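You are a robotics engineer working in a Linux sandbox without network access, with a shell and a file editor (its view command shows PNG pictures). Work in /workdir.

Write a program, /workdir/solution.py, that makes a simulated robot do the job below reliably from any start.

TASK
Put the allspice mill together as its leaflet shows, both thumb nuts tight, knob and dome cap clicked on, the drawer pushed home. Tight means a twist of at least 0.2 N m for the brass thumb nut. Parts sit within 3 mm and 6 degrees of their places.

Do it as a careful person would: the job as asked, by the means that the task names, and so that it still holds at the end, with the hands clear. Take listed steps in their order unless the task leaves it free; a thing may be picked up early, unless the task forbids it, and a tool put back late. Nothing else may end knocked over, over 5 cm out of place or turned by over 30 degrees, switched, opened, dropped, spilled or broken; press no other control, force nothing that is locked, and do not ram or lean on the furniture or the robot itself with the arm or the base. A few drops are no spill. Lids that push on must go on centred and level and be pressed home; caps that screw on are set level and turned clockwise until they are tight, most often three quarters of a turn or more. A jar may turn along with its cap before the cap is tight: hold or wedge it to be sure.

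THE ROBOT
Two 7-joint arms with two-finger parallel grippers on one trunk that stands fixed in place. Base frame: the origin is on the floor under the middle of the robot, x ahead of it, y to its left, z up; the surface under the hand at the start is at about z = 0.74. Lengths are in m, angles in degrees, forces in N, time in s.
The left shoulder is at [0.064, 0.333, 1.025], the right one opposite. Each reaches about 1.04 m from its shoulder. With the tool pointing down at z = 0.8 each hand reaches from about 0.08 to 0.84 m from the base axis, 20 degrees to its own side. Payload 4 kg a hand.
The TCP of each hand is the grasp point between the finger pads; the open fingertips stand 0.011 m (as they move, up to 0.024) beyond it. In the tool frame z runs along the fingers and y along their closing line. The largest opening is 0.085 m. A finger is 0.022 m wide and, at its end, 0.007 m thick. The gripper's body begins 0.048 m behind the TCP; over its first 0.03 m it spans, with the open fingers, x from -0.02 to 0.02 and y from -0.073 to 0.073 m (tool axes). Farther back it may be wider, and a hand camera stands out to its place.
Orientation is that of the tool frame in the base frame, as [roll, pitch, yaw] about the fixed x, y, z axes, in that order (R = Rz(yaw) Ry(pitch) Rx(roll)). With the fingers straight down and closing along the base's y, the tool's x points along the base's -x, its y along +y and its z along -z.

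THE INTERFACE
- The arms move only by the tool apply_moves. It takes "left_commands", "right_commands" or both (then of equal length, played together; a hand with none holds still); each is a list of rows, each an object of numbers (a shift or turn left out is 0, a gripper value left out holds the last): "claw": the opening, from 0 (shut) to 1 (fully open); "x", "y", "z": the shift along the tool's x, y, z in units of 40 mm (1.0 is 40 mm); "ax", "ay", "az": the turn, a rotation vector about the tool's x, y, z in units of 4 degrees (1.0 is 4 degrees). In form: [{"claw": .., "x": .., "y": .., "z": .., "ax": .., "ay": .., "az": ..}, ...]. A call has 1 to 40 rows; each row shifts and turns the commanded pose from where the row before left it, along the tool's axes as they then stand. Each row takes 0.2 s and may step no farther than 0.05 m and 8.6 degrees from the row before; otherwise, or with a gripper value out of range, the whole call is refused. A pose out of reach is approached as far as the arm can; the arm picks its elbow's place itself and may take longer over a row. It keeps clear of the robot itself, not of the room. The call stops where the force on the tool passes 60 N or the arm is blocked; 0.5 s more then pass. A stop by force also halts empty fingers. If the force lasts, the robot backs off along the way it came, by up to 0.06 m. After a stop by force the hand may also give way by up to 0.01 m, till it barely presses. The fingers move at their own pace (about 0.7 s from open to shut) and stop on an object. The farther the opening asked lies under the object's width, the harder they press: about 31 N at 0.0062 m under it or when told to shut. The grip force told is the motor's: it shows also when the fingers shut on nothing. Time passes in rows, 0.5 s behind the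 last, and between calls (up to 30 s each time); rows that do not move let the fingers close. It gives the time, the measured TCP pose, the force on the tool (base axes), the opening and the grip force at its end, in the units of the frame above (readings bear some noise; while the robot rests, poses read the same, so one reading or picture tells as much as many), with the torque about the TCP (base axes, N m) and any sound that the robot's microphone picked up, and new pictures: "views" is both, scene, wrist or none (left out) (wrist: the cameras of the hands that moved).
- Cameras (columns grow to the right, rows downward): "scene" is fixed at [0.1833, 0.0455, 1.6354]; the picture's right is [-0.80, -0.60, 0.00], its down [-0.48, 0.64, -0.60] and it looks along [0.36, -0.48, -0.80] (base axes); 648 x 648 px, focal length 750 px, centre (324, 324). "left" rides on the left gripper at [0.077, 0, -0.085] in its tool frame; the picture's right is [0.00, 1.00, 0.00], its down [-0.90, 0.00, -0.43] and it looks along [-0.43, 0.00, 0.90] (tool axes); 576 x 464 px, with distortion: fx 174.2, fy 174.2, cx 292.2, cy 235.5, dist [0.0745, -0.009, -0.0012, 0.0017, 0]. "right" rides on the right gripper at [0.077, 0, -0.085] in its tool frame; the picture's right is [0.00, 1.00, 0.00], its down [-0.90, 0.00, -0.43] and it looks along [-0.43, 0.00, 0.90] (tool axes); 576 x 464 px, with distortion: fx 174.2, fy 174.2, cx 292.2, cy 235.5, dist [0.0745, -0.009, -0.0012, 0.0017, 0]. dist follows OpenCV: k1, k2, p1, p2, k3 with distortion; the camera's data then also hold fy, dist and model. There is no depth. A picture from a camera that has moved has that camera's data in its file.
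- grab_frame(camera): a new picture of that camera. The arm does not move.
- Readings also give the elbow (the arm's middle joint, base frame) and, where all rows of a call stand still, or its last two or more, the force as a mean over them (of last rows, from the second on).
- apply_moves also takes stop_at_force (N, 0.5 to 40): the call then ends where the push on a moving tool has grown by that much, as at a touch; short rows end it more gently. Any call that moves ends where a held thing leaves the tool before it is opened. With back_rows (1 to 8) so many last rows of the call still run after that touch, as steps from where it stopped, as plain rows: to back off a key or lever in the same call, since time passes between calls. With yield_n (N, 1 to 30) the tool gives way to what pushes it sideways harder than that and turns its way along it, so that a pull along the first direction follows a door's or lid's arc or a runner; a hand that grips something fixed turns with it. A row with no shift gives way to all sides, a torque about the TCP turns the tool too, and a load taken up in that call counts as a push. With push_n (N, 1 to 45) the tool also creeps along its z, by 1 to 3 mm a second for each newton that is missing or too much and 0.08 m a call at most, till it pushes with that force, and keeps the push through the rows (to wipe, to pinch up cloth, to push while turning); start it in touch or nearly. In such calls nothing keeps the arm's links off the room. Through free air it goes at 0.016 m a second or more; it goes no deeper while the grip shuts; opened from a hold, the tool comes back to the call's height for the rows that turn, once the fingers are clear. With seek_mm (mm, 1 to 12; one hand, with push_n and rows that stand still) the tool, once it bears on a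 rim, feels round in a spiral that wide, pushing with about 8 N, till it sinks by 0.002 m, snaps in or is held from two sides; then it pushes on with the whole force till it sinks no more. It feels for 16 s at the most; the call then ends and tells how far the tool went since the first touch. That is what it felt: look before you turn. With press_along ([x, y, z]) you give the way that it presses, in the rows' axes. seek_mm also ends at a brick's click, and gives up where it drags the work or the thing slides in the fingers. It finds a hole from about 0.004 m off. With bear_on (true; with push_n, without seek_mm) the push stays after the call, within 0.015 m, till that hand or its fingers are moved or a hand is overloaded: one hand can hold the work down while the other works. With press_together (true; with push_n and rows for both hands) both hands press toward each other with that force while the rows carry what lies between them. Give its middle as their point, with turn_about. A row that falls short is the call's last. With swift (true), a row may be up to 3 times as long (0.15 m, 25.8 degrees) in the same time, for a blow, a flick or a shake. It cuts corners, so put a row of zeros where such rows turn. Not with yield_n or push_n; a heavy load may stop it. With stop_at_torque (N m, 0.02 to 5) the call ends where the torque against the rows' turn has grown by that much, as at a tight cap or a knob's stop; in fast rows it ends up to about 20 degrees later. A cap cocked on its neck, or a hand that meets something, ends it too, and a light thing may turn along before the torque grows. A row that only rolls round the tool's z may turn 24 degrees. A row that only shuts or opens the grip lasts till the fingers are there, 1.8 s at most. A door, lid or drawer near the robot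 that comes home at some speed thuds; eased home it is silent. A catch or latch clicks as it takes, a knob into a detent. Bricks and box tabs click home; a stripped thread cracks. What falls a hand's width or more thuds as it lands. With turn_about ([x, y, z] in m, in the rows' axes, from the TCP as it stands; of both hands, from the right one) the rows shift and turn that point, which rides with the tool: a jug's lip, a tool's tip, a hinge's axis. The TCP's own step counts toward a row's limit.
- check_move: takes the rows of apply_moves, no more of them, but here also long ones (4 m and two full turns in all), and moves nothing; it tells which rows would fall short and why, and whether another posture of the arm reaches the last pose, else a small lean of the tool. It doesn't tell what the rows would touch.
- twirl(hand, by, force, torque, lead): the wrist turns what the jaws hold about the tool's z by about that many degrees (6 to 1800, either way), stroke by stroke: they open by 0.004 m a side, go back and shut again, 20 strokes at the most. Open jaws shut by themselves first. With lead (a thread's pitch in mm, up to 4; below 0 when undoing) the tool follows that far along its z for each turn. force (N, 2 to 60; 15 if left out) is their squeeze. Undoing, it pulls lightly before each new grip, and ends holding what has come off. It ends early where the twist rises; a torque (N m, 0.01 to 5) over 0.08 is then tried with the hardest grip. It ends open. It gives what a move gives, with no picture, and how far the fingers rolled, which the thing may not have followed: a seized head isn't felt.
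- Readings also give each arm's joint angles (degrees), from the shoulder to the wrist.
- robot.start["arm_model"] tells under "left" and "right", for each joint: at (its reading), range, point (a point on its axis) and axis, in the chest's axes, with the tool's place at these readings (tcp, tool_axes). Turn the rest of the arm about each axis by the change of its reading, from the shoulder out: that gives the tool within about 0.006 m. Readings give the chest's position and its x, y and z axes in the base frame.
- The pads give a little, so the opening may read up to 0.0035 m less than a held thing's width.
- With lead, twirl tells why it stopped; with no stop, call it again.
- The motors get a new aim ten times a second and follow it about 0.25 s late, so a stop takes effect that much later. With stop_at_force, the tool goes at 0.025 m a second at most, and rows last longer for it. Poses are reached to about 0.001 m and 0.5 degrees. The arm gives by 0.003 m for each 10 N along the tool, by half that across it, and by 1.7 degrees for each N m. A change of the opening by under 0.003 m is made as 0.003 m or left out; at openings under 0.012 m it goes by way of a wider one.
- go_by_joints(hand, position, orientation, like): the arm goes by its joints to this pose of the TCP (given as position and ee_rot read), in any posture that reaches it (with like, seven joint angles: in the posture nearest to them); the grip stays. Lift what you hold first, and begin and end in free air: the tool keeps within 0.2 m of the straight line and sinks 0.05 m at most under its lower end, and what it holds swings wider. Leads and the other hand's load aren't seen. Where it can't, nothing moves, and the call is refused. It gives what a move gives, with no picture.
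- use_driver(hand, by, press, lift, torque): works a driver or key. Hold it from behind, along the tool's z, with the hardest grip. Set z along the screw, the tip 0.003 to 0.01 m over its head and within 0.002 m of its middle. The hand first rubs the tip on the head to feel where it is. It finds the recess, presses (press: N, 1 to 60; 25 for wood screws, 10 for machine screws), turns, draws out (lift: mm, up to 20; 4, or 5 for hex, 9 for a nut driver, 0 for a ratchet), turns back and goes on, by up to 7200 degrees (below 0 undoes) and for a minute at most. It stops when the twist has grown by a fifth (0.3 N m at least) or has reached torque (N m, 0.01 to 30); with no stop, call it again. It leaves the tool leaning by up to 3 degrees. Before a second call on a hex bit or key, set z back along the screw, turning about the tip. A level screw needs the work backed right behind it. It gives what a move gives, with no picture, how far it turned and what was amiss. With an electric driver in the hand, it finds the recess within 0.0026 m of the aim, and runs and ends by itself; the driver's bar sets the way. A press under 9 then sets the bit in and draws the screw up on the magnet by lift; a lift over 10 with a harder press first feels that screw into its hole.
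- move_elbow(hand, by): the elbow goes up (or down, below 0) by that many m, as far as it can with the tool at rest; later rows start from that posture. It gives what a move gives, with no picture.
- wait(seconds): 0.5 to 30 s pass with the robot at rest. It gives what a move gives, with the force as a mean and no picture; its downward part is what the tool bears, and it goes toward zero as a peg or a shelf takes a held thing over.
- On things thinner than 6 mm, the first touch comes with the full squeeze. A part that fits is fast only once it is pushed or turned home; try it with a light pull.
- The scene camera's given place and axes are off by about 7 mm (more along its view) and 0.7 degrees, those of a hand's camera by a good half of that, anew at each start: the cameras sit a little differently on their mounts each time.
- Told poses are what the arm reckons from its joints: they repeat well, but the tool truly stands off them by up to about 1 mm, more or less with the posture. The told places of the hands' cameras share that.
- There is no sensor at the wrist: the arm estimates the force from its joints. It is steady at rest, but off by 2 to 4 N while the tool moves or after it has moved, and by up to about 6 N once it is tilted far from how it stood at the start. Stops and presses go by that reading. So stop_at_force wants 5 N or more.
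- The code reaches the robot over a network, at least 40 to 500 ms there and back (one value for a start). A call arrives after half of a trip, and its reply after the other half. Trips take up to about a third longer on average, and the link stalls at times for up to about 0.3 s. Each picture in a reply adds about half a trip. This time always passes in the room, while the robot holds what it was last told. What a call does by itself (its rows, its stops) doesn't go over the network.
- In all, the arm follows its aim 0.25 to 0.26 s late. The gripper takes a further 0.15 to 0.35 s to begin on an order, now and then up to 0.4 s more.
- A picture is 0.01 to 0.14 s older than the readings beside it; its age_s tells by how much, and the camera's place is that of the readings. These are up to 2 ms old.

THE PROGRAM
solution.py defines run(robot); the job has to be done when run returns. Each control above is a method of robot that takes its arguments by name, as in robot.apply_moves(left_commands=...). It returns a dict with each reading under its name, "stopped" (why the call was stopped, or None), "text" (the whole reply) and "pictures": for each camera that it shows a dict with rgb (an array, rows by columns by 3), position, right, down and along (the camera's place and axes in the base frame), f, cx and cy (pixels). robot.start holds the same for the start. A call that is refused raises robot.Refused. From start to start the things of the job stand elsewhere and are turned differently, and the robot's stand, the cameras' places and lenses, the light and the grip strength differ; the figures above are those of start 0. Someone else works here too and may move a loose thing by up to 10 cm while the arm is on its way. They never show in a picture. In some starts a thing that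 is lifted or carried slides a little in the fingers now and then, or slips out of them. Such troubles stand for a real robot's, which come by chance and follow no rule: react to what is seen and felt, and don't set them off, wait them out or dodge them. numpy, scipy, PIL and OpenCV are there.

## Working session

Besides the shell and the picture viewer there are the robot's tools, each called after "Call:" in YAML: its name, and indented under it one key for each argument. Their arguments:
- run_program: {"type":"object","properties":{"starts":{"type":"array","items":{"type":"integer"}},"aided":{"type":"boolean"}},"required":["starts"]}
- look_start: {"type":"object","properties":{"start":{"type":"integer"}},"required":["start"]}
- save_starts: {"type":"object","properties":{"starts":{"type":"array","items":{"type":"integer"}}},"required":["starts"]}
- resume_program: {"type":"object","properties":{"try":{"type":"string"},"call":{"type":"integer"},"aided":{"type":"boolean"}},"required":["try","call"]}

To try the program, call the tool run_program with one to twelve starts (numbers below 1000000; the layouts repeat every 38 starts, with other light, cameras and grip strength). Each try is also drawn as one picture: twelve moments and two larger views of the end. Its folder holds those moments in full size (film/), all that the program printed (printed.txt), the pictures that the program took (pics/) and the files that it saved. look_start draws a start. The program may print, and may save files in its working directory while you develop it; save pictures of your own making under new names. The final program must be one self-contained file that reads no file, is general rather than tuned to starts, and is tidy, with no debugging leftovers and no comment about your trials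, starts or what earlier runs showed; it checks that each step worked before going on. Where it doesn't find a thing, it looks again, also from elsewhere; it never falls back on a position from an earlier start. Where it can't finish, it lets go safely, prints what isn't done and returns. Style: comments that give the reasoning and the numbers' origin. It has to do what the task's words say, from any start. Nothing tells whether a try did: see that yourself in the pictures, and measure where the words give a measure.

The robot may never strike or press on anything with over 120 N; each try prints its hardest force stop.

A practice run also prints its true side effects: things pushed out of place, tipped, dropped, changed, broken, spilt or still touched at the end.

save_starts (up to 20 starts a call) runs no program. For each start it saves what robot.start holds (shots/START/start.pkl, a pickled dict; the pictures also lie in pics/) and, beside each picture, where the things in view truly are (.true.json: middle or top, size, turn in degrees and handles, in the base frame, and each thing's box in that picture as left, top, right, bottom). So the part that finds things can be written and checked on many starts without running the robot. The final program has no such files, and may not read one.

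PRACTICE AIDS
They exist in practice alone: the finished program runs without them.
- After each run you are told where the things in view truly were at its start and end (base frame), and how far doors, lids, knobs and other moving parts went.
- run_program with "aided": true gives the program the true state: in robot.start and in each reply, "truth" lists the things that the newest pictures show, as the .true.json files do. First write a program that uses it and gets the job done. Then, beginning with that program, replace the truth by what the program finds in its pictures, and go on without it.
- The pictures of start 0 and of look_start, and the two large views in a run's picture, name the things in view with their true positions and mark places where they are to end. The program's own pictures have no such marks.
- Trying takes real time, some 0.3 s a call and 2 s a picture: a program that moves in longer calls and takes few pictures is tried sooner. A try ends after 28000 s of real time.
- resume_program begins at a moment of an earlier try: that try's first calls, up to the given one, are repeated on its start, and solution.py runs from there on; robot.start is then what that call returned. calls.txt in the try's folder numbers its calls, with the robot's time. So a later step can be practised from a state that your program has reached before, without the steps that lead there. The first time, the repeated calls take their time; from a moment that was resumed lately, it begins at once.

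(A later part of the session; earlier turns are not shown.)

```bash
cd /workdir; mkdir -p tools tmp; cat > tools/mont.py <<'E'
import sys, cv2, numpy as np
def mont(paths, cols, out, scale=1.0, labels=None):
    ims=[cv2.imread(p) if isinstance(p,str) else p for p in paths]
    ims=[cv2.resize(i,None,fx=scale,fy=scale,interpolation=cv2.INTER_AREA if scale<1 else cv2.INTER_CUBIC) for i in ims]
    h=max(i.shape[0] for i in ims); w=max(i.shape[1] for i in ims)
    rows=(len(ims)+cols-1)//cols
    M=np.zeros((rows*h,cols*w,3),np.uint8)
    for k,i in enumerate(ims):
        r,c=divmod(k,cols); M[r*h:r*h+i.shape[0],c*w:c*w+i.shape[1]]=i
        if labels: cv2.putText(M,str(labels[k]),(c*w+4,r*h+16),0,0.5,(0,255,0),1)
    cv2.imwrite(out,M)
if __name__=='__main__':
    out=sys.argv[1]; cols=int(sys.argv[2]); sc=float(sys.argv[3])
    mont(sys.argv[4:],cols,out,sc,[p.split('/')[-1] for p in sys.argv[4:]])
E
python3 -c "
import sys; sys.path.insert(0,'tools')
from mont import mont
mont([f'shots/{i}/pics/000_scene.png' for i in range(0,20)],5,'tmp/m1.png',0.55,list(range(20)))
mont([f'shots/{i}/pics/000_scene.png' for i in range(20,40)],5,'tmp/m2.png',0.55,list(range(20,40)))
"
cat > tools/lay.py <<'E'
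import json,pickle,numpy as np
def truth(s):
    T={}
    L=[]
    for c in ['scene','right','left']:
        for t in json.load(open(f'shots/{s}/pics/000_{c}.true.json'))['things']:
            key=(t['name'],tuple(t['centre']))
            if key not in T: T[key]=t; L.append(t)
    return L
if __name__=='__main__':
  for s in range(40):
    L=truth(s)
    st=pickle.load(open(f'shots/{s}/start.pkl','rb'))
    print(s, 'L',st['left_position'],'R',st['right_position'], 'cam',st['pictures']['scene']['position'],st['pictures']['scene']['f'], st['pictures']['right']['f'])
    print('   ', ' '.join(f"{t['name'].split()[-1]}({t['centre'][0]:.2f},{t['centre'][1]:.2f},{t['yaw']:.0f})" for t in L if 'cork' not in t['name']))
E
python3 tools/lay.py
```

```text
0 L [0.3757, -0.0201, 1.045] R [0.51, -0.5537, 1.0202] cam [0.1833 0.0455 1.6354] 749.5 174.2
    box(0.66,-0.37,-92) burr(0.65,-0.55,-131) spindle(0.70,-0.18,-88) hopper(0.57,-0.22,1) bridge(0.65,-0.15,-88) bush(0.51,-0.20,115) ring(0.60,-0.71,-42) crank(0.44,-0.29,4) drawer(0.43,-0.49,149) nut(0.50,-0.39,72) nut(0.73,-0.68,-152) cap(0.72,-0.48,9) knob(0.51,-0.51,3)
1 L [0.3761, -0.0045, 1.0072] R [0.42, -0.4654, 1.1085] cam [ 0.0812 -0.8157  1.427 ] 576.6 174.2
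    box(0.70,-0.36,-96) burr(0.55,-0.47,-75) spindle(0.73,-0.14,-98) hopper(0.48,-0.07,-60) bridge(0.68,-0.09,-98) bush(0.55,-0.10,-35) ring(0.55,-0.38,-75) crank(0.48,-0.24,-90) drawer(0.56,-0.19,-153) nut(0.68,-0.57,-147) nut(0.70,-0.52,143) cap(0.63,-0.55,2) knob(0.49,-0.44,38)
2 L [0.5423, -0.0369, 1.0999] R [0.3862, -0.5751, 1.0699] cam [-0.128   0.3993  1.6398] 890.2 174.2
    box(0.65,-0.37,-82) burr(0.55,-0.58,7) spindle(0.71,-0.20,-90) hopper(0.41,-0.27,-159) bridge(0.66,-0.17,-90) bush(0.60,-0.09,34) ring(0.40,-0.56,167) crank(0.66,-0.56,41) drawer(0.55,-0.23,-103) nut(0.47,-0.47,173) nut(0.53,-0.35,172) cap(0.59,-0.71,-154) knob(0.54,-0.52,43) sign(0.70,0.01,-90) upright(0.63,-0.01,-90) upright(0.63,0.04,-90)
3 L [0.375, -0.0283, 1.1095] R [0.4115, -0.4236, 1.0852] cam [ 0.3202 -0.9993  1.4825] 649.7 174.2
    box(0.57,-0.41,116) burr(0.71,-0.56,94) spindle(0.71,-0.19,-92) hopper(0.55,-0.15,-169) bridge(0.65,-0.15,-92) bush(0.59,-0.27,155) ring(0.66,-0.64,13) crank(0.45,-0.64,-26) drawer(0.52,-0.23,-90) nut(0.40,-0.28,-113) nut(0.57,-0.60,-89) cap(0.70,-0.40,41) knob(0.44,-0.42,-61)
4 L [0.3737, -0.0427, 1.023] R [0.2781, -0.3657, 1.1093] cam [-0.1863 -1.0107  1.7107] 857.2 174.2
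    box(0.71,-0.39,-91) burr(0.65,-0.62,-22) spindle(0.76,-0.24,-93) hopper(0.58,-0.17,-83) bridge(0.71,-0.20,-93) bush(0.60,-0.41,27) ring(0.47,-0.44,20) crank(0.72,-0.58,117) drawer(0.56,-0.31,-4) nut(0.70,-0.70,100) nut(0.60,-0.55,1) cap(0.56,-0.70,136) knob(0.53,-0.53,62)
5 L [0.3731, -0.0474, 1.0824] R [0.4316, -0.4543, 1.0963] cam [-0.1029 -0.9419  1.3746] 737.9 174.2
    box(0.70,-0.35,-91) burr(0.57,-0.51,89) spindle(0.76,-0.20,-85) hopper(0.56,-0.16,-57) bridge(0.70,-0.17,-85) bush(0.81,-0.05,54) ring(0.62,-0.66,118) crank(0.57,-0.39,-56) drawer(0.41,-0.37,17) nut(0.38,-0.52,-109) nut(0.73,-0.65,177) cap(0.54,-0.31,-168) knob(0.74,-0.51,-61)
6 L [0.3746, -0.0415, 1.0372] R [0.3698, -0.4767, 1.0079] cam [ 0.2053 -0.9077  1.525 ] 721.4 174.2
    box(0.66,-0.30,-87) burr(0.35,-0.46,-25) spindle(0.70,-0.16,-85) hopper(0.51,-0.20,-169) bridge(0.64,-0.13,-85) bush(0.62,-0.41,126) ring(0.58,-0.45,-93) crank(0.56,-0.64,-78) drawer(0.40,-0.15,-94) nut(0.42,-0.32,-107) nut(0.55,-0.51,-162) cap(0.49,-0.45,45) knob(0.48,-0.36,69)
7 L [0.454, -0.0717, 1.0603] R [0.3419, -0.4783, 1.1137] cam [ 0.1545 -1.0424  1.5053] 584.9 174.2
    box(0.66,-0.44,-85) burr(0.47,-0.69,82) spindle(0.64,-0.23,-84) hopper(0.49,-0.26,45) bridge(0.58,-0.20,-84) bush(0.69,-0.14,36) ring(0.33,-0.46,-107) crank(0.46,-0.61,164) drawer(0.49,-0.40,-145) nut(0.59,-0.56,-86) nut(0.65,-0.72,116) cap(0.62,-0.66,-180) knob(0.40,-0.32,-161) sign(0.56,-0.04,-90)
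8 L [0.5408, -0.053, 1.0739] R [0.3466, -0.536, 1.0526] cam [ 0.0968 -1.0589  1.4586] 728.5 174.2
    box(0.66,-0.44,82) burr(0.43,-0.67,60) spindle(0.71,-0.30,-90) hopper(0.56,-0.23,151) bridge(0.66,-0.27,-90) bush(0.48,-0.29,168) ring(0.43,-0.77,12) crank(0.67,-0.64,-159) drawer(0.37,-0.41,38) nut(0.48,-0.48,-135) nut(0.57,-0.58,-179) cap(0.49,-0.55,-83) knob(0.65,-0.79,171) sign(0.70,-0.09,-90) upright(0.63,-0.06,-90) upright(0.63,-0.11,-90)
9 L [0.3738, -0.0476, 1.0413] R [0.4639, -0.6072, 1.0658] cam [ 0.3822 -0.4737  1.7954] 816.5 174.2
    box(0.69,-0.28,-89) burr(0.43,-0.28,-176) spindle(0.77,-0.15,-90) hopper(0.53,-0.25,39) bridge(0.71,-0.12,-90) bush(0.87,-0.01,-54) ring(0.65,-0.61,-174) crank(0.49,-0.40,-137) drawer(0.60,-0.13,-20) nut(0.57,-0.54,-32) nut(0.63,-0.40,-144) cap(0.60,-0.49,160) knob(0.76,-0.53,91)
10 L [0.5431, -0.0118, 1.0646] R [0.3385, -0.491, 1.0708] cam [ 0.0186 -0.9176  1.4109] 776.5 174.2
    box(0.64,-0.35,-84) burr(0.57,-0.58,0) spindle(0.71,-0.22,-92) hopper(0.85,-0.09,72) bridge(0.65,-0.18,-92) bush(0.55,-0.15,-150) ring(0.44,-0.48,148) crank(0.50,-0.69,-129) drawer(0.46,-0.32,82) nut(0.55,-0.52,179) nut(0.52,-0.46,-124) cap(0.69,-0.55,13) knob(0.60,-0.47,-147) sign(0.70,0.01,-90) upright(0.63,-0.01,-90) upright(0.63,0.04,-90)
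11 L [0.3753, -0.0269, 1.0253] R [0.4169, -0.5928, 1.0356] cam [0.2036 0.3956 1.8649] 890.2 174.2
    box(0.51,-0.37,-84) burr(0.69,-0.41,-164) spindle(0.76,-0.20,-85) hopper(0.61,-0.11,-90) bridge(0.70,-0.17,-85) bush(0.75,-0.49,-117) ring(0.55,-0.62,133) crank(0.78,-0.64,-54) drawer(0.54,-0.20,89) nut(0.71,-0.31,167) nut(0.42,-0.49,138) cap(0.58,-0.70,75) knob(0.76,-0.40,97)
12 L [0.5358, -0.0888, 1.0147] R [0.3697, -0.5703, 1.0325] cam [ 0.3271 -0.9211  1.4215] 695.8 174.2
    box(0.65,-0.38,-98) burr(0.37,-0.45,-167) spindle(0.70,-0.21,-90) hopper(0.55,-0.10,-110) bridge(0.64,-0.17,-90) bush(0.45,-0.15,-57) ring(0.69,-0.54,3) crank(0.46,-0.46,-36) drawer(0.48,-0.23,-104) nut(0.53,-0.38,134) nut(0.49,-0.57,37) cap(0.39,-0.37,118) knob(0.64,-0.53,-91) upright(0.63,-0.01,-90) sign(0.70,0.01,-90)
13 L [0.3735, -0.0429, 1.0515] R [0.3863, -0.4938, 1.1083] cam [ 0.0543 -0.9486  1.45  ] 626.0 174.2
    box(0.65,-0.36,-90) burr(0.41,-0.43,85) spindle(0.71,-0.23,-92) hopper(0.52,-0.39,178) bridge(0.66,-0.19,-92) bush(0.78,-0.09,130) ring(0.69,-0.56,-177) crank(0.70,-0.66,-85) drawer(0.39,-0.34,-114) nut(0.43,-0.25,-125) nut(0.50,-0.55,-45) cap(0.39,-0.59,173) knob(0.53,-0.27,167)
14 L [0.5381, -0.0764, 1.0206] R [0.331, -0.4774, 1.0669] cam [ 0.2863 -0.9673  1.5767] 637.5 174.2
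    box(0.65,-0.52,-91) burr(0.49,-0.61,129) spindle(0.70,-0.25,-96) hopper(0.38,-0.29,55) bridge(0.65,-0.21,-96) bush(0.55,-0.28,-36) ring(0.60,-0.40,150) crank(0.58,-0.71,-52) drawer(0.45,-0.39,76) nut(0.64,-0.34,-72) nut(0.69,-0.68,-42) cap(0.59,-0.35,-170) knob(0.49,-0.50,-167) upright(0.63,-0.01,-90) sign(0.70,0.01,-90)
15 L [0.3736, -0.0454, 0.9853] R [0.4679, -0.5894, 1.0141] cam [ 0.3744 -0.3702  1.7646] 772.1 174.2
    box(0.66,-0.36,-88) burr(0.58,-0.54,10) spindle(0.72,-0.22,-88) hopper(0.56,-0.12,-18) bridge(0.66,-0.19,-88) bush(0.43,-0.27,-167) ring(0.69,-0.48,60) crank(0.61,-0.67,-86) drawer(0.44,-0.43,-174) nut(0.48,-0.27,-32) nut(0.54,-0.29,59) cap(0.60,-0.49,-82) knob(0.53,-0.45,174)
16 L [0.5414, -0.0462, 1.0615] R [0.4243, -0.5852, 1.0348] cam [ 0.2552 -0.9966  1.5438] 636.3 174.2
    box(0.62,-0.36,-84) burr(0.61,-0.54,3) spindle(0.71,-0.20,-90) hopper(0.38,-0.29,118) bridge(0.66,-0.17,-90) bush(0.88,-0.14,4) ring(0.60,-0.66,50) crank(0.28,-0.48,150) drawer(0.56,-0.18,-85) nut(0.63,-0.49,-74) nut(0.47,-0.43,-29) cap(0.70,-0.58,137) knob(0.44,-0.52,-14) sign(0.70,0.01,-90) upright(0.63,-0.01,-90) sign(0.56,0.01,-90)
17 L [0.4536, -0.0737, 1.0544] R [0.3749, -0.5642, 1.1114] cam [ 0.0071 -0.9166  1.4331] 571.7 174.2
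    box(0.47,-0.56,-72) burr(0.74,-0.40,-155) spindle(0.81,-0.20,-90) hopper(0.54,-0.14,-69) bridge(0.76,-0.17,-90) bush(0.71,-0.18,62) ring(0.71,-0.52,140) crank(0.46,-0.41,165) drawer(0.61,-0.37,-104) nut(0.83,-0.69,-146) nut(0.62,-0.25,83) cap(0.49,-0.32,-85) knob(0.72,-0.59,-4)
18 L [0.4549, -0.0676, 1.087] R [0.4881, -0.5665, 1.0297] cam [ 0.2726 -1.0187  1.4636] 706.0 174.2
    box(0.62,-0.41,122) burr(0.40,-0.45,-136) spindle(0.71,-0.25,-90) hopper(0.79,-0.10,20) bridge(0.66,-0.21,-90) bush(0.61,-0.14,-175) ring(0.62,-0.55,-53) crank(0.49,-0.76,-169) drawer(0.45,-0.31,124) nut(0.68,-0.66,-79) nut(0.76,-0.71,-74) cap(0.67,-0.56,-109) knob(0.46,-0.49,-26) sign(0.56,-0.04,-90)
19 L [0.5364, -0.087, 1.0223] R [0.4774, -0.5807, 1.0155] cam [-0.0889  0.3771  2.2671] 890.2 174.2
    box(0.63,-0.31,-166) burr(0.70,-0.49,5) spindle(0.75,-0.15,-99) hopper(0.48,-0.21,42) bridge(0.70,-0.11,-99) bush(0.77,-0.27,-177) ring(0.60,-0.55,-66) crank(0.74,-0.65,-148) drawer(0.43,-0.46,-157) nut(0.53,-0.51,-134) nut(0.67,-0.57,-121) cap(0.75,-0.32,-81) knob(0.59,-0.43,114) upright(0.68,0.04,-90)
20 L [0.3762, -0.0053, 1.0339] R [0.4422, -0.5102, 1.1168] cam [0.0704 0.0379 1.6147] 814.8 174.2
    box(0.62,-0.39,-84) burr(0.58,-0.58,177) spindle(0.71,-0.20,-90) hopper(0.47,-0.32,-44) bridge(0.66,-0.17,-90) bush(0.61,-0.15,-168) ring(0.65,-0.59,-89) crank(0.36,-0.43,-161) drawer(0.52,-0.19,-119) nut(0.69,-0.69,-25) nut(0.63,-0.51,46) cap(0.69,-0.51,-72) knob(0.46,-0.40,-127)
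21 L [0.4518, -0.0857, 1.0962] R [0.4275, -0.4988, 1.1027] cam [ 0.0035 -0.8737  1.3969] 810.3 174.2
    box(0.50,-0.35,-9) burr(0.66,-0.45,-46) spindle(0.73,-0.13,-97) hopper(0.40,-0.20,55) bridge(0.68,-0.09,-97) bush(0.69,-0.21,12) ring(0.69,-0.53,-142) crank(0.44,-0.56,140) drawer(0.70,-0.32,61) nut(0.57,-0.24,89) nut(0.55,-0.49,-108) cap(0.74,-0.24,39) knob(0.84,-0.49,-60) sign(0.61,0.07,-90)
22 L [0.3739, -0.0367, 1.0287] R [0.5078, -0.5561, 1.0141] cam [0.2047 0.5637 1.6464] 890.2 174.2
    box(0.71,-0.32,93) burr(0.62,-0.54,-12) spindle(0.80,-0.16,-88) hopper(0.66,-0.12,-70) bridge(0.75,-0.13,-88) bush(0.52,-0.10,88) ring(0.77,-0.48,174) crank(0.50,-0.39,-178) drawer(0.52,-0.30,-69) nut(0.54,-0.59,-87) nut(0.70,-0.56,18) cap(0.58,-0.41,-178) knob(0.66,-0.46,71)
23 L [0.3758, -0.0142, 1.0278] R [0.4091, -0.4751, 1.0935] cam [ 0.0471 -0.85    1.3341] 689.6 174.2
    box(0.64,-0.36,-95) burr(0.44,-0.51,26) spindle(0.70,-0.18,-87) hopper(0.52,-0.17,-156) bridge(0.64,-0.15,-87) bush(0.62,-0.25,123) ring(0.52,-0.46,-164) crank(0.43,-0.60,-61) drawer(0.46,-0.31,-99) nut(0.66,-0.50,-4) nut(0.63,-0.57,73) cap(0.57,-0.55,88) knob(0.53,-0.39,26)
24 L [0.4532, -0.0779, 1.0253] R [0.4267, -0.6073, 1.0739] cam [ 0.3876 -0.9345  1.6681] 559.0 174.2
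    box(0.44,-0.24,38) burr(0.60,-0.56,-4) spindle(0.77,-0.25,-90) hopper(0.64,-0.14,178) bridge(0.71,-0.21,-90) bush(0.92,-0.17,86) ring(0.41,-0.45,-98) crank(0.62,-0.65,90) drawer(0.56,-0.47,76) nut(0.80,-0.70,-102) nut(0.67,-0.43,-152) cap(0.66,-0.56,-103) knob(0.76,-0.52,-165)
25 L [0.4556, -0.0637, 1.0821] R [0.466, -0.6046, 1.0313] cam [ 0.3955 -1.0058  1.5897] 660.8 174.2
    box(0.71,-0.45,-3) burr(0.68,-0.74,-170) spindle(0.76,-0.26,-95) hopper(0.49,-0.24,160) bridge(0.71,-0.22,-95) bush(0.44,-0.42,151) ring(0.55,-0.48,108) crank(0.64,-0.25,109) drawer(0.57,-0.37,-171) nut(0.44,-0.50,-36) nut(0.66,-0.61,175) cap(0.53,-0.58,44) knob(0.72,-0.61,-135)
26 L [0.3761, -0.0056, 1.1046] R [0.3914, -0.6037, 1.0067] cam [ 0.0771 -0.0642  2.1194] 864.0 174.2
    box(0.65,-0.39,-87) burr(0.51,-0.62,-37) spindle(0.66,-0.23,-87) hopper(0.48,-0.11,175) bridge(0.60,-0.19,-87) bush(0.80,-0.05,-100) ring(0.58,-0.72,2) crank(0.51,-0.37,-130) drawer(0.47,-0.23,63) nut(0.38,-0.53,-80) nut(0.39,-0.40,-12) cap(0.44,-0.37,-87) knob(0.64,-0.60,82)
27 L [0.376, -0.0205, 1.1061] R [0.3544, -0.5407, 1.0427] cam [ 0.2073 -1.055   1.3778] 583.7 174.2
    box(0.70,-0.41,-100) burr(0.74,-0.55,-138) spindle(0.73,-0.25,-80) hopper(0.44,-0.25,-172) bridge(0.67,-0.22,-80) bush(0.89,-0.15,32) ring(0.56,-0.53,37) crank(0.51,-0.62,-44) drawer(0.55,-0.27,-27) nut(0.67,-0.63,87) nut(0.54,-0.47,-1) cap(0.72,-0.69,-125) knob(0.67,-0.55,-13) crank(0.14,-0.68,90)
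28 L [0.5359, -0.087, 1.0107] R [0.4104, -0.4997, 1.1161] cam [ 0.057  -0.8754  1.3786] 639.7 174.2
    box(0.66,-0.35,-98) burr(0.52,-0.47,-176) spindle(0.71,-0.16,-90) hopper(0.49,-0.18,153) bridge(0.65,-0.13,-90) bush(0.57,-0.08,-81) ring(0.59,-0.64,-113) crank(0.64,-0.50,157) drawer(0.49,-0.28,-99) nut(0.65,-0.57,-78) nut(0.56,-0.54,-100) cap(0.59,-0.58,-124) knob(0.42,-0.43,53) upright(0.63,0.04,-90) sign(0.70,0.07,-90)
29 L [0.3749, -0.0312, 1.0305] R [0.4495, -0.6034, 1.0452] cam [ 0.2612 -0.3022  1.7622] 715.2 174.2
    box(0.68,-0.43,-104) burr(0.55,-0.47,-12) spindle(0.77,-0.25,-90) hopper(0.49,-0.20,83) bridge(0.71,-0.21,-90) bush(0.83,-0.10,32) ring(0.67,-0.70,126) crank(0.52,-0.61,61) drawer(0.60,-0.19,-8) nut(0.66,-0.55,-87) nut(0.48,-0.48,138) cap(0.47,-0.43,-169) knob(0.50,-0.28,142)
30 L [0.4521, -0.0851, 1.0408] R [0.4391, -0.5977, 1.0554] cam [ 0.3817 -1.0498  1.48  ] 636.4 174.2
    box(0.62,-0.42,159) burr(0.73,-0.58,-138) spindle(0.77,-0.23,-89) hopper(0.46,-0.31,94) bridge(0.71,-0.20,-89) bush(0.84,-0.11,-162) ring(0.75,-0.35,-169) crank(0.38,-0.55,-160) drawer(0.58,-0.26,-97) nut(0.62,-0.64,-13) nut(0.51,-0.56,-136) cap(0.63,-0.58,-70) knob(0.46,-0.47,105)
31 L [0.4535, -0.0789, 1.0887] R [0.4557, -0.5361, 1.07] cam [ 0.1408 -0.2085  2.1337] 821.9 174.2
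    box(0.75,-0.69,19) burr(0.45,-0.23,140) spindle(0.67,-0.27,-94) hopper(0.45,-0.15,-31) bridge(0.62,-0.23,-94) bush(0.65,-0.08,-122) ring(0.61,-0.48,-150) crank(0.52,-0.57,149) drawer(0.65,-0.40,-95) nut(0.55,-0.40,-87) nut(0.68,-0.56,94) cap(0.56,-0.22,-83) knob(0.51,-0.46,-79) sign(0.56,0.01,-90)
32 L [0.5331, -0.1047, 1.0207] R [0.4728, -0.6049, 1.0096] cam [-0.1551  0.3022  1.625 ] 890.2 174.2
    box(0.75,-0.36,-87) burr(0.70,-0.68,54) spindle(0.81,-0.20,-89) hopper(0.66,-0.10,101) bridge(0.76,-0.17,-89) bush(0.51,-0.21,95) ring(0.56,-0.45,-98) crank(0.65,-0.21,38) drawer(0.52,-0.34,131) nut(0.49,-0.54,-134) nut(0.61,-0.33,-98) cap(0.69,-0.56,-156) knob(0.79,-0.51,-74) sign(0.66,0.01,-90)
33 L [0.5418, -0.0408, 1.0796] R [0.3587, -0.5575, 1.0104] cam [0.0115 0.1536 1.4385] 627.4 174.2
    box(0.45,-0.43,105) burr(0.74,-0.39,-46) spindle(0.75,-0.13,-92) hopper(0.59,-0.30,-2) bridge(0.70,-0.10,-92) bush(0.78,-0.22,-12) ring(0.67,-0.23,-90) crank(0.64,-0.58,161) drawer(0.49,-0.11,99) nut(0.70,-0.46,28) nut(0.73,-0.31,-168) cap(0.62,-0.42,-171) knob(0.65,-0.30,-81) column(0.16,-0.68,-180) upright(0.68,0.04,-90)
34 L [0.4539, -0.0741, 1.0896] R [0.4377, -0.455, 1.0715] cam [-0.0039 -0.9762  1.4009] 628.7 174.2
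    box(0.65,-0.36,-90) burr(0.38,-0.58,-93) spindle(0.71,-0.20,-90) hopper(0.47,-0.19,-38) bridge(0.66,-0.17,-90) bush(0.55,-0.26,124) ring(0.60,-0.65,60) crank(0.81,-0.57,-166) drawer(0.48,-0.46,143) nut(0.37,-0.65,-82) nut(0.71,-0.70,19) cap(0.45,-0.56,8) knob(0.61,-0.46,-85) sign(0.56,0.01,-90)
35 L [0.3748, -0.0293, 1.0545] R [0.4273, -0.4484, 1.1065] cam [ 0.2255 -0.8306  1.6451] 588.3 174.2
    box(0.60,-0.32,-95) burr(0.66,-0.58,-2) spindle(0.71,-0.12,-91) hopper(0.56,-0.10,-148) bridge(0.65,-0.09,-91) bush(0.42,-0.05,-135) ring(0.40,-0.39,73) crank(0.52,-0.52,-176) drawer(0.43,-0.17,102) nut(0.87,-0.55,-27) nut(0.42,-0.58,-148) cap(0.43,-0.54,142) knob(0.63,-0.44,-167)
36 L [0.5395, -0.0647, 1.0769] R [0.4679, -0.5829, 1.0136] cam [ 0.2338 -1.0693  1.5347] 649.5 174.2
    box(0.66,-0.46,-89) burr(0.47,-0.61,-31) spindle(0.67,-0.29,-66) hopper(0.42,-0.29,148) bridge(0.60,-0.28,-66) bush(0.42,-0.18,31) ring(0.64,-0.59,123) crank(0.53,-0.44,-80) drawer(0.45,-0.50,-18) nut(0.55,-0.68,-113) nut(0.56,-0.83,-100) cap(0.42,-0.71,26) knob(0.72,-0.72,0) sign(0.70,-0.09,-90) upright(0.63,-0.06,-90) upright(0.63,-0.11,-90)
37 L [0.3738, -0.0413, 1.0606] R [0.4375, -0.6118, 1.0503] cam [-0.0359  0.1735  1.901 ] 890.2 174.2
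    box(0.70,-0.34,-95) burr(0.45,-0.63,2) spindle(0.74,-0.20,-89) hopper(0.45,-0.34,127) bridge(0.68,-0.16,-89) bush(0.90,-0.12,-81) ring(0.71,-0.63,9) crank(0.55,-0.25,41) drawer(0.42,-0.21,93) nut(0.67,-0.49,31) nut(0.54,-0.45,82) cap(0.52,-0.54,-80) knob(0.53,-0.39,-136)
38 L [0.3743, -0.0359, 1.0864] R [0.3843, -0.4964, 1.116] cam [ 0.2905 -0.9873  1.532 ] 737.6 174.2
    box(0.66,-0.37,-92) burr(0.65,-0.55,-131) spindle(0.70,-0.18,-88) hopper(0.57,-0.22,1) bridge(0.65,-0.15,-88) bush(0.51,-0.20,115) ring(0.60,-0.71,-42) crank(0.44,-0.29,4) drawer(0.43,-0.49,149) nut(0.50,-0.39,72) nut(0.73,-0.68,-152) cap(0.72,-0.48,9) knob(0.51,-0.51,3)
39 L [0.3759, -0.0143, 1.1101] R [0.4112, -0.4732, 1.1092] cam [-0.1279 -0.9648  1.6748] 890.2 174.2
    box(0.70,-0.36,-96) burr(0.55,-0.47,-75) spindle(0.73,-0.14,-98) hopper(0.48,-0.07,-60) bridge(0.68,-0.09,-98) bush(0.55,-0.10,-35) ring(0.55,-0.38,-75) crank(0.48,-0.24,-90) drawer(0.56,-0.19,-153) nut(0.68,-0.57,-147) nut(0.70,-0.52,143) cap(0.63,-0.55,2) knob(0.49,-0.44,38)
```

View /workdir/tmp/m1.png

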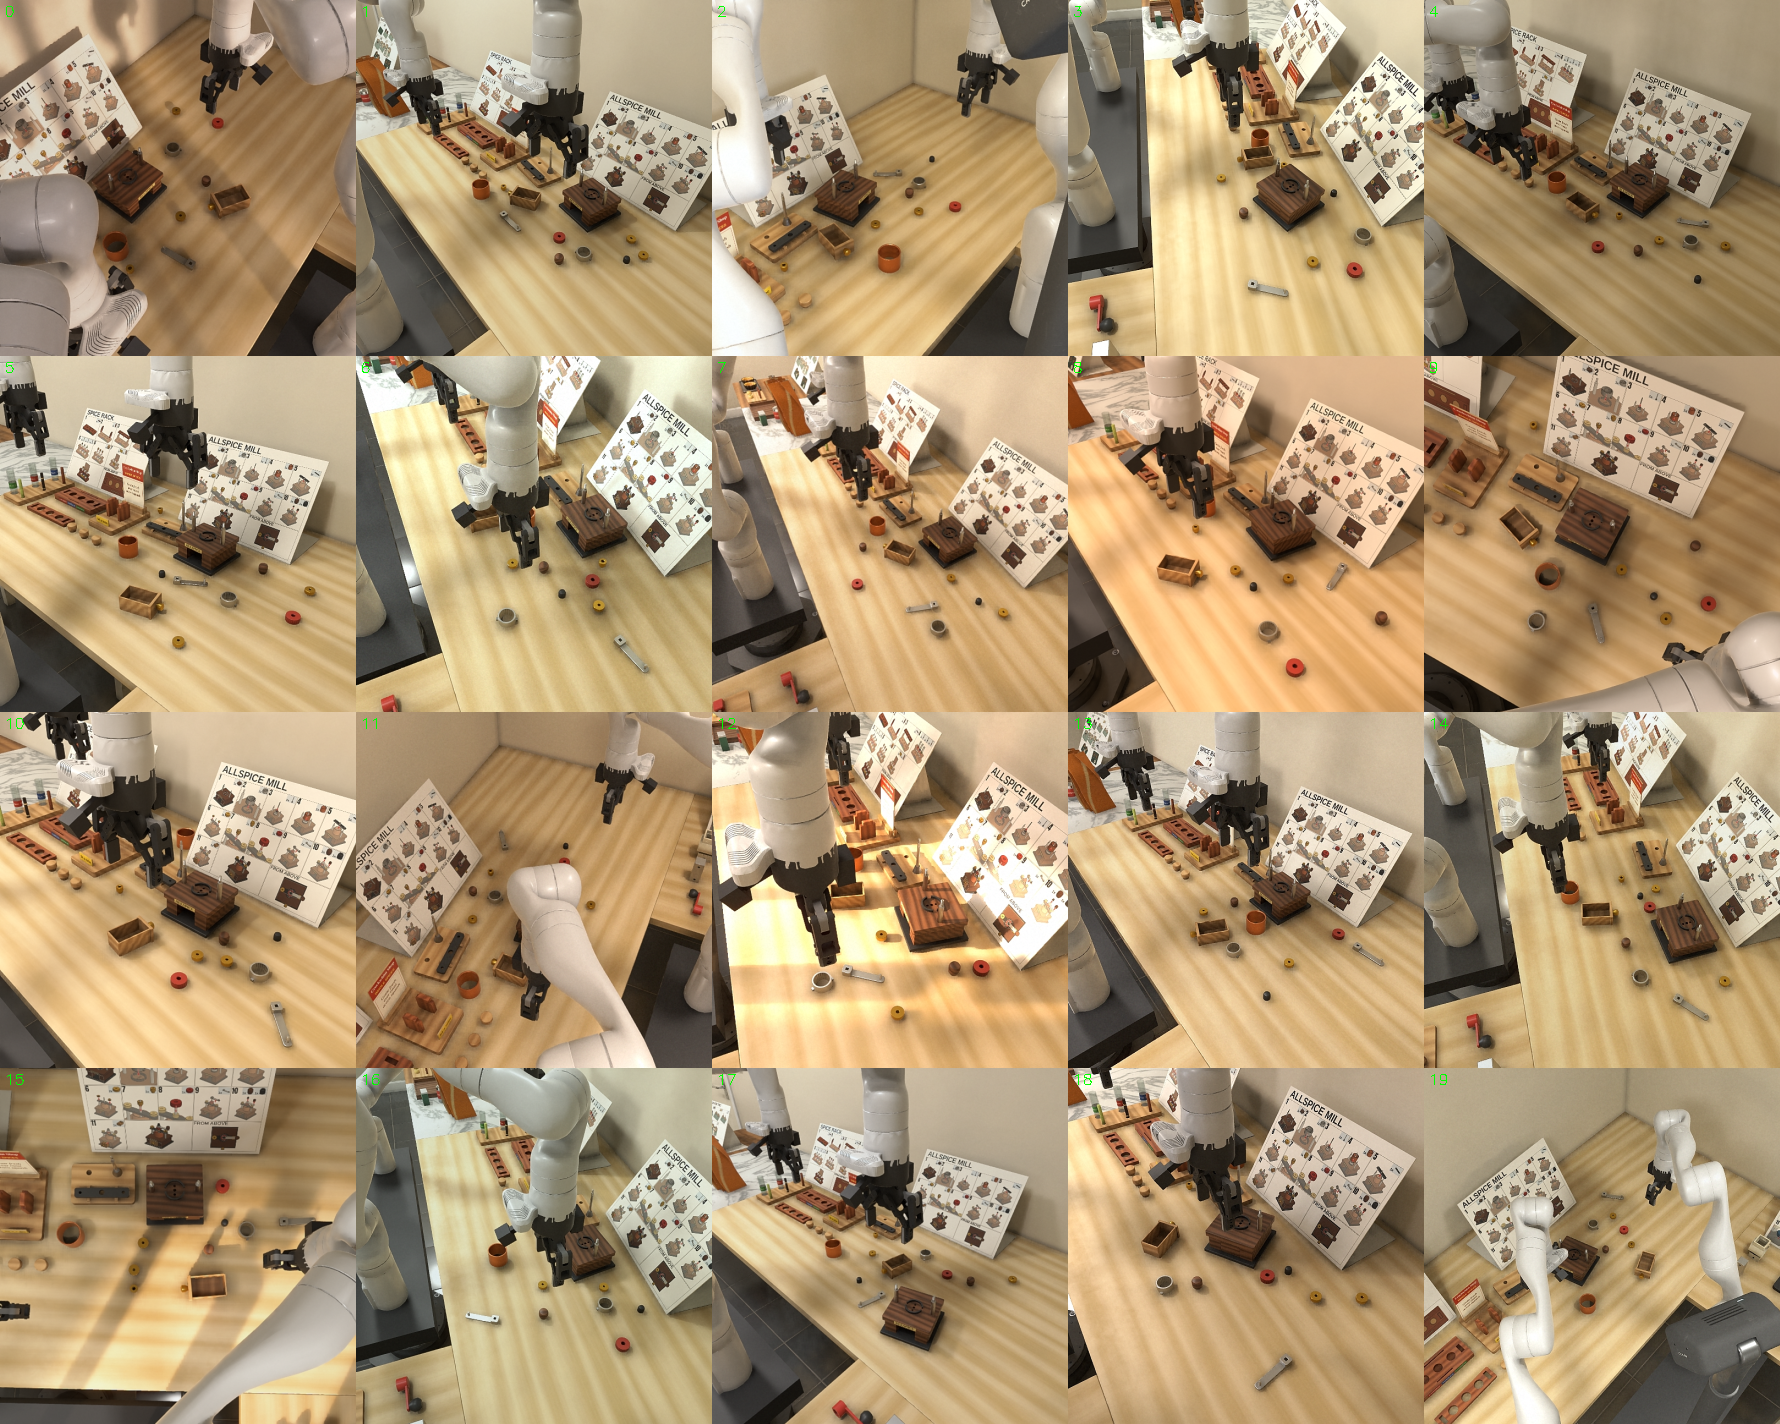

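View /workdir/tmp/m2.png

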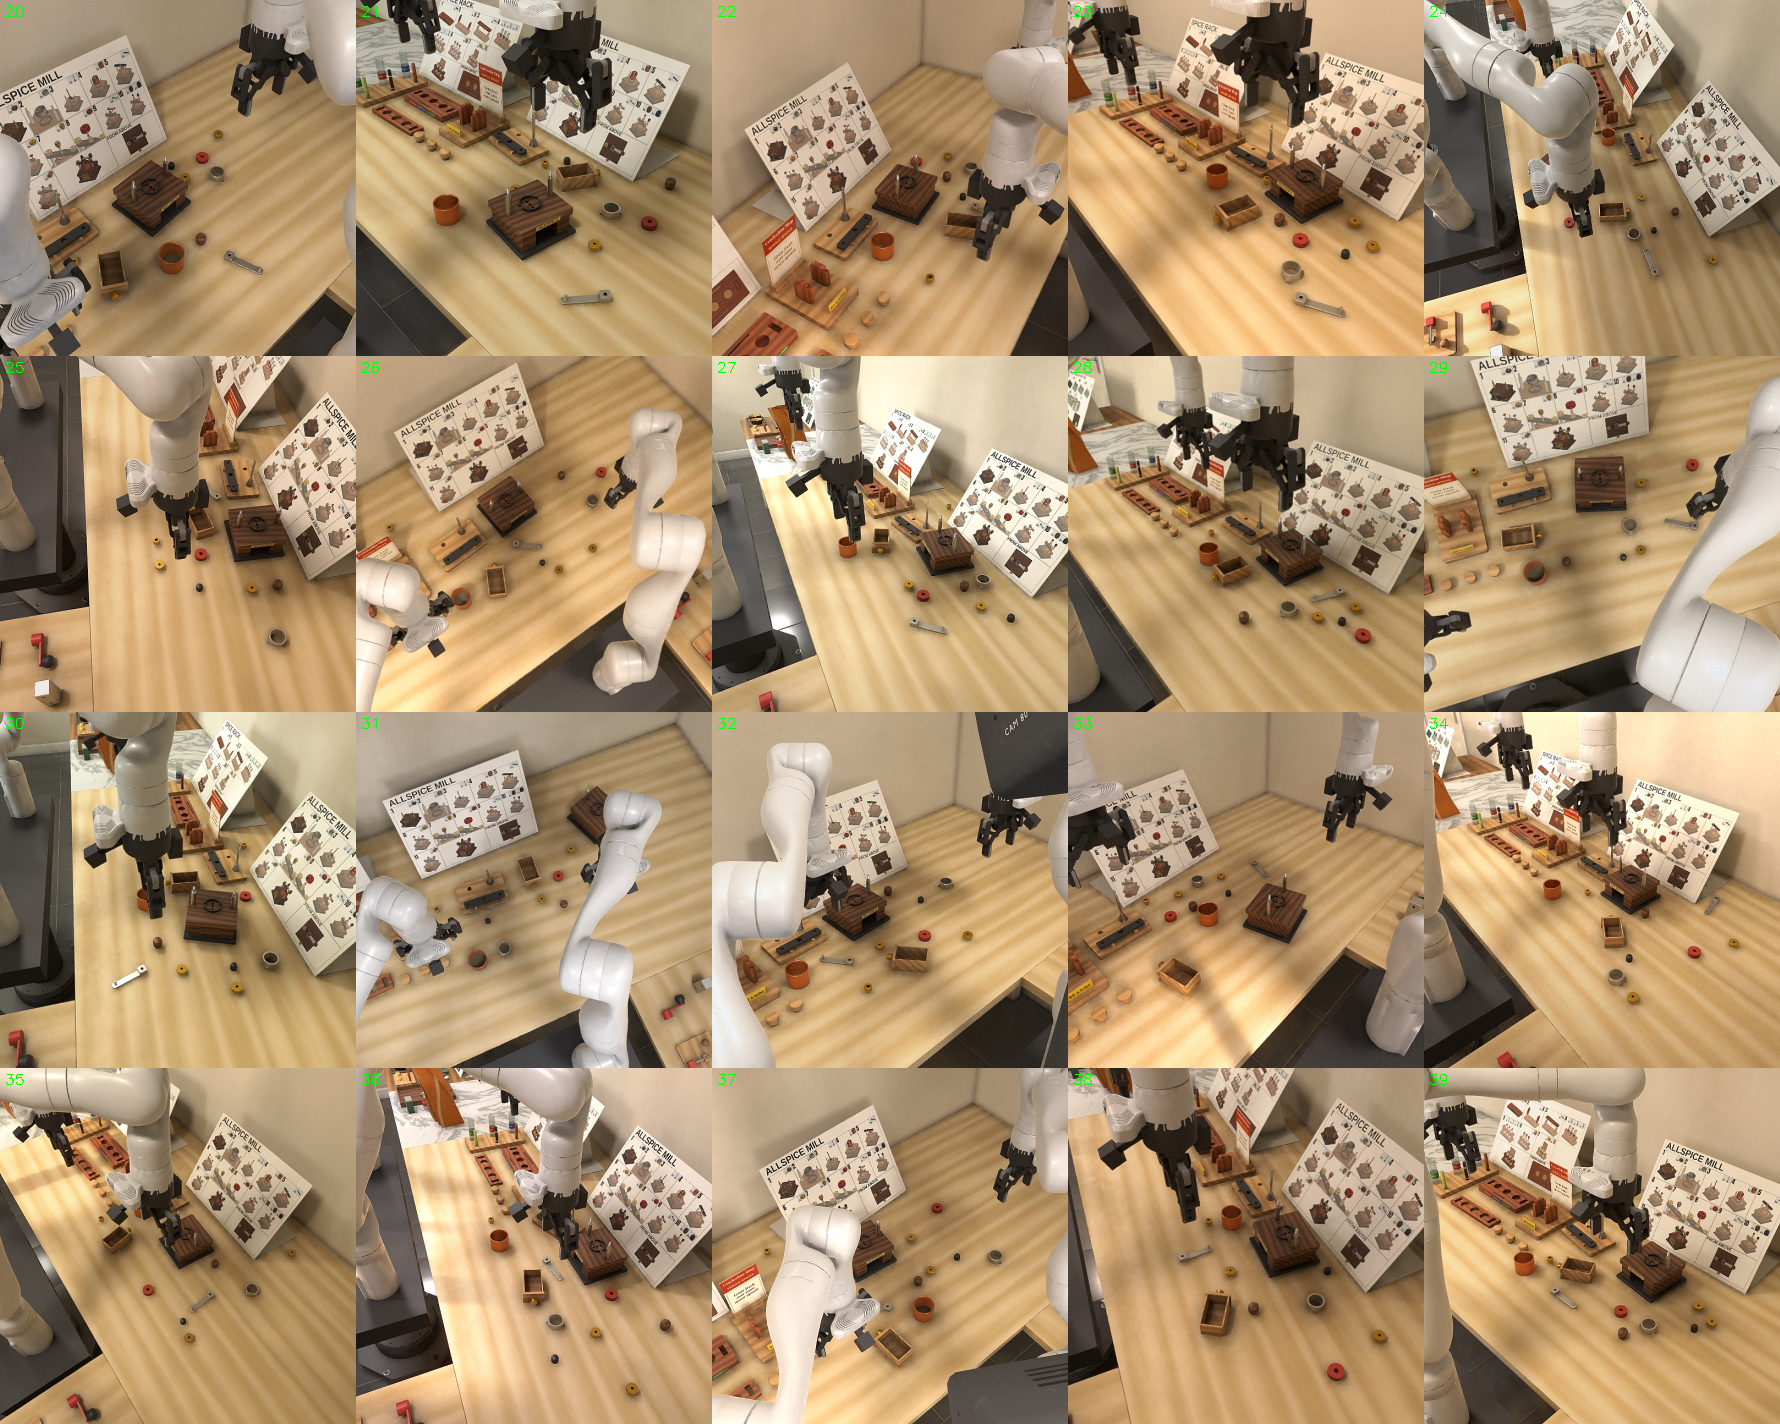

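```bash
cd /workdir; cat > tools/base.py <<'E'
import numpy as np, cv2, json, pickle
from scipy.spatial.transform import Rotation as Rot

def rpy(R): return Rot.from_matrix(R).as_euler('xyz',degrees=True)
def mat(e): return Rot.from_euler('xyz',e,degrees=True).as_matrix()
def Rz(d): return Rot.from_euler('z',d,degrees=True).as_matrix()
def Ry(d): return Rot.from_euler('y',d,degrees=True).as_matrix()
def Rx(d): return Rot.from_euler('x',d,degrees=True).as_matrix()
def down(yaw=0,tilt=0): return Rz(yaw)@Ry(-tilt)@np.diag([-1.,1,-1])

class Arm:
    def __init__(s,robot,hand='right'):
        s.r=robot; s.h=hand; s.last=robot.start; s.sync()
    def sync(s):
        s.p=np.array(s.last[s.h+'_position']); s.R=mat(s.last[s.h+'_ee_rot'])
    def rows(s,p,R,step=0.045,ang=8,n=None):
        p=np.array(p,float); rv=Rot.from_matrix(s.R.T@R).as_rotvec()
        if n is None: n=max(1,int(np.ceil(np.linalg.norm(p-s.p)/step)),int(np.ceil(np.degrees(np.linalg.norm(rv))/ang)))
        out=[];Rc=s.R
        for i in range(n):
            d=Rc.T@(p-s.p)/n/0.04; a=np.degrees(rv)/n/4
            out.append(dict(x=d[0],y=d[1],z=d[2],ax=a[0],ay=a[1],az=a[2]))
            Rc=Rc@Rot.from_rotvec(rv/n).as_matrix()
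        return [{k:float(v) for k,v in r.items()} for r in out]
    def go(s,p,R=None,claw=None,step=0.045,ang=8,hold=0,**kw):
        if R is None: R=s.R
        rows=s.rows(p,R,step,ang)+[{'x':0.0} for _ in range(hold)]
        if claw is not None: rows[0]['claw']=claw/0.085
        views=kw.pop('views',None)
        while rows:
            part,rows=rows[:40],rows[40:]
            k=dict(kw)
            if views and not rows: k['views']=views
            s.last=s.r.apply_moves(**{s.h+'_commands':part},**k)
            if s.last['stopped']: print('STOP',s.last['stopped']); s.sync(); return s.last
        s.p=np.array(p,float); s.R=R
        return s.last
    def claw(s,w,**kw):
        s.last=s.r.apply_moves(**{s.h+'_commands':[{'claw':w/0.085}]},**kw); return s.last
    def show(s,tag=''):
        l=s.last;h=s.h
        print(tag,'t',l['clock'],'p',l[h+'_position'],l[h+'_ee_rot'],'F',l[h+'_ft_force'],'T',l[h+'_wrist_torque'],'w',l[h+'_width'],l[h+'_grasp_force'],'J',l[h+'_joint angles'],l['stopped'])
E
cat tools/base.py > solution.py; cat >> solution.py <<'E'
def run(robot):
    a=Arm(robot)
    print(robot.start.get('truth'))
    log=[]
    def shot(p,R,tag):
        r=a.go(p,R,views='wrist'); a.show(tag); log.append((tag,r['pictures']['right']))
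        return r
    a.go([0.55,-0.4,1.1],down(0))
    for y in (-0.27,-0.39,-0.51):
        r=shot([0.76,y,1.0],down(0,20),'leaf')
    print(r['text']); print(r.keys())
    for y in (-0.53,-0.45,-0.37,-0.29,-0.21):
        r=shot([0.80,y,0.96],down(0,20),'leaf')
    for y in (-0.25,-0.35,-0.45,-0.55):
        r=shot([0.80,y,0.93],down(0,10),'leaf')
    pickle.dump(log,open('log.pkl','wb'))
E
python3 - <<'E'
import cv2
im=cv2.imread('/workdir/shots/15/pics/000_scene.png')
cv2.imwrite('/workdir/tmp/a.png',cv2.resize(im[0:300,130:500],None,fx=4,fy=4,interpolation=cv2.INTER_CUBIC))
E
```

```text
(no output)
```

Call:
run_program:
  starts: [33]
  aided: true

```text
start 33: the program ran to its end; ended at 23 s after 13 calls; force stops 0; side effects: none; picture: runs/004_start33/film.png
truly, at the start (base frame, m): walnut mill box middle [0.446, -0.431, 0.806], turned 105.0 degrees; ring burr middle [0.739, -0.392, 0.75], turned -46.0 degrees; burr spindle middle [0.753, -0.132, 0.804], turned -92.0 degrees; copper hopper middle [0.586, -0.302, 0.763], turned -2.0 degrees; iron bridge middle [0.699, -0.095, 0.767], turned -92.0 degrees; brass bush middle [0.776, -0.222, 0.75], turned -12.0 degrees; red grind ring middle [0.673, -0.233, 0.747], turned -90.0 degrees; steel crank middle [0.638, -0.582, 0.749], turned 161.0 degrees; catch drawer middle [0.49, -0.113, 0.76], turned 99.0 degrees; brass thumb nut middle [0.703, -0.463, 0.747], turned 28.0 degrees; brass thumb nut middle [0.734, -0.31, 0.747], turned -168.0 degrees; black dome cap middle [0.624, -0.419, 0.749], turned -171.0 degrees; walnut crank knob middle [0.653, -0.301, 0.754], turned -81.0 degrees; square column middle [0.162, -0.677, 0.78], turned -180.0 degrees; cork stopper middle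 [0.532, 0.001, 0.752], turned -90.0 degrees; rack upright middle [0.677, 0.037, 0.782], turned -90.0 degrees
truly, at the end (base frame, m): walnut mill box middle [0.446, -0.431, 0.806], turned 105.0 degrees; ring burr middle [0.739, -0.392, 0.75], turned -46.0 degrees; burr spindle middle [0.753, -0.132, 0.804], turned -92.0 degrees; copper hopper middle [0.586, -0.302, 0.763], turned -2.0 degrees; iron bridge middle [0.699, -0.095, 0.767], turned -92.0 degrees; brass bush middle [0.776, -0.222, 0.75], turned -12.0 degrees; red grind ring middle [0.673, -0.233, 0.747], turned -90.0 degrees; steel crank middle [0.638, -0.582, 0.749], turned 161.0 degrees; catch drawer middle [0.49, -0.113, 0.76], turned 99.0 degrees; brass thumb nut middle [0.703, -0.463, 0.747], turned 28.0 degrees; brass thumb nut middle [0.734, -0.31, 0.747], turned -168.0 degrees; black dome cap middle [0.624, -0.419, 0.749], turned -171.0 degrees; walnut crank knob middle [0.653, -0.301, 0.754], turned -81.0 degrees; mill leaflet middle [0.92, -0.368, 0.873], turned -87.0 degrees; cork stopper middle [0.532, 0.001, 0.752], turned -90.0 degrees; rack upright middle [0.677, 0.037, 0.782], turned -90.0 degrees
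, 46.7, -15.1, 30.6, 11.2, 103.4, 138.5]
left_elbow: [0.317, 0.1659, 1.315]
right_position: [0.7589, -0.5116, 1.0]
right_ee_rot: [179.9, 19.8, -180.0]
right_ft_force: [-1.1, -0.2, 0.3]
right_wrist_torque: [0.0, 0.11, 0.31]
right_width: 0.0852
right_grasp_force: 0.1
right_joint angles: [-9.3, 47.4, 21.2, 47.5, -24.3, 69.3, -153.4]
right_elbow: [0.3658, -0.3858, 1.3081]
right joints allow a turn about the tool's z of: [30.0, -360.0]
chest position: [0.0001, -0.0002, 1.0247]
chest axes: [[1.0, -0.0001, 0.0], [0.0001, 1.0, 0.0], [0.0, 0.0, 1.0]]
dict_keys(['stopped', 'text', 'clock', 'left_position', 'left_ee_rot', 'left_ft_force', 'left_wrist_torque', 'left_width', 'left_grasp_force', 'left_joint angles', 'left_elbow', 'right_position', 'right_ee_rot', 'right_ft_force', 'right_wrist_torque', 'right_width', 'right_grasp_force', 'right_joint angles', 'right_elbow', "right joints allow a turn about the tool's z of", 'chest position', 'chest axes', 'truth', 'pictures'])
leaf t 9.7 p [0.7997, -0.5299, 0.9598] [180.0, 19.9, -180.0] F [-1.0, 0.0, -1.2] T [-0.09, -0.16, 0.09] w 0.0852 0.1 J [-12.0, 56.7, 20.8, 35.4, -25.7, 71.6, -154.8] None
leaf t 11.7 p [0.7998, -0.4512, 0.9599] [179.9, 19.9, -180.0] F [0.5, -0.9, -0.1] T [0.2, 0.19, 0.28] w 0.0852 0.0 J [-3.6, 52.8, 22.0, 44.0, -24.3, 66.8, -159.6] None
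leaf t 13.0 p [0.7995, -0.371, 0.9606] [180.0, 19.9, -180.0] F [-0.8, -0.7, -1.1] T [0.1, -0.13, 0.12] w 0.0852 0.1 J [4.7, 51.0, 23.6, 48.1, -23.0, 64.3, -166.0] None
leaf t 14.4 p [0.7995, -0.2907, 0.9601] [180.0, 19.9, -180.0] F [0.8, -0.8, -0.3] T [0.11, 0.25, 0.26] w 0.0852 0.0 J [12.6, 51.2, 25.3, 48.2, -21.8, 64.1, -173.3] None
leaf t 15.8 p [0.7995, -0.211, 0.9598] [180.0, 19.9, -179.9] F [0.0, -0.6, 0.0] T [0.06, 0.14, 0.02] w 0.0852 0.1 J [24.2, 55.3, 42.5, 44.7, -35.3, 69.0, -175.5] None
leaf t 18.1 p [0.7994, -0.2509, 0.9299] [-179.9, 10.2, -179.9] F [-0.1, 0.8, -0.2] T [0.04, 0.03, -0.13] w 0.0852 0.0 J [16.4, 66.6, 59.5, 24.5, -54.1, 89.6, -175.2] None
leaf t 19.5 p [0.7997, -0.3487, 0.9303] [179.9, 10.2, -179.8] F [-0.1, 0.6, -0.4] T [-0.06, 0.05, -0.02] w 0.0852 0.1 J [9.4, 65.9, 60.6, 27.4, -56.3, 89.1, -165.4] None
leaf t 20.9 p [0.7995, -0.4493, 0.9304] [179.9, 10.1, -179.8] F [0.0, -0.2, -0.4] T [0.06, -0.11, 0.02] w 0.0852 0.1 J [-2.3, 67.8, 57.7, 19.2, -56.3, 91.6, -161.4] None
leaf t 22.8 p [0.7981, -0.5052, 0.9297] [-179.9, 10.3, 180.0] F [0.7, -0.6, 0.0] T [0.05, 0.28, 0.07] w 0.0852 0.1 J [-13.2, 72.2, 59.7, 2.0, -61.7, 96.8, -165.5] None
```

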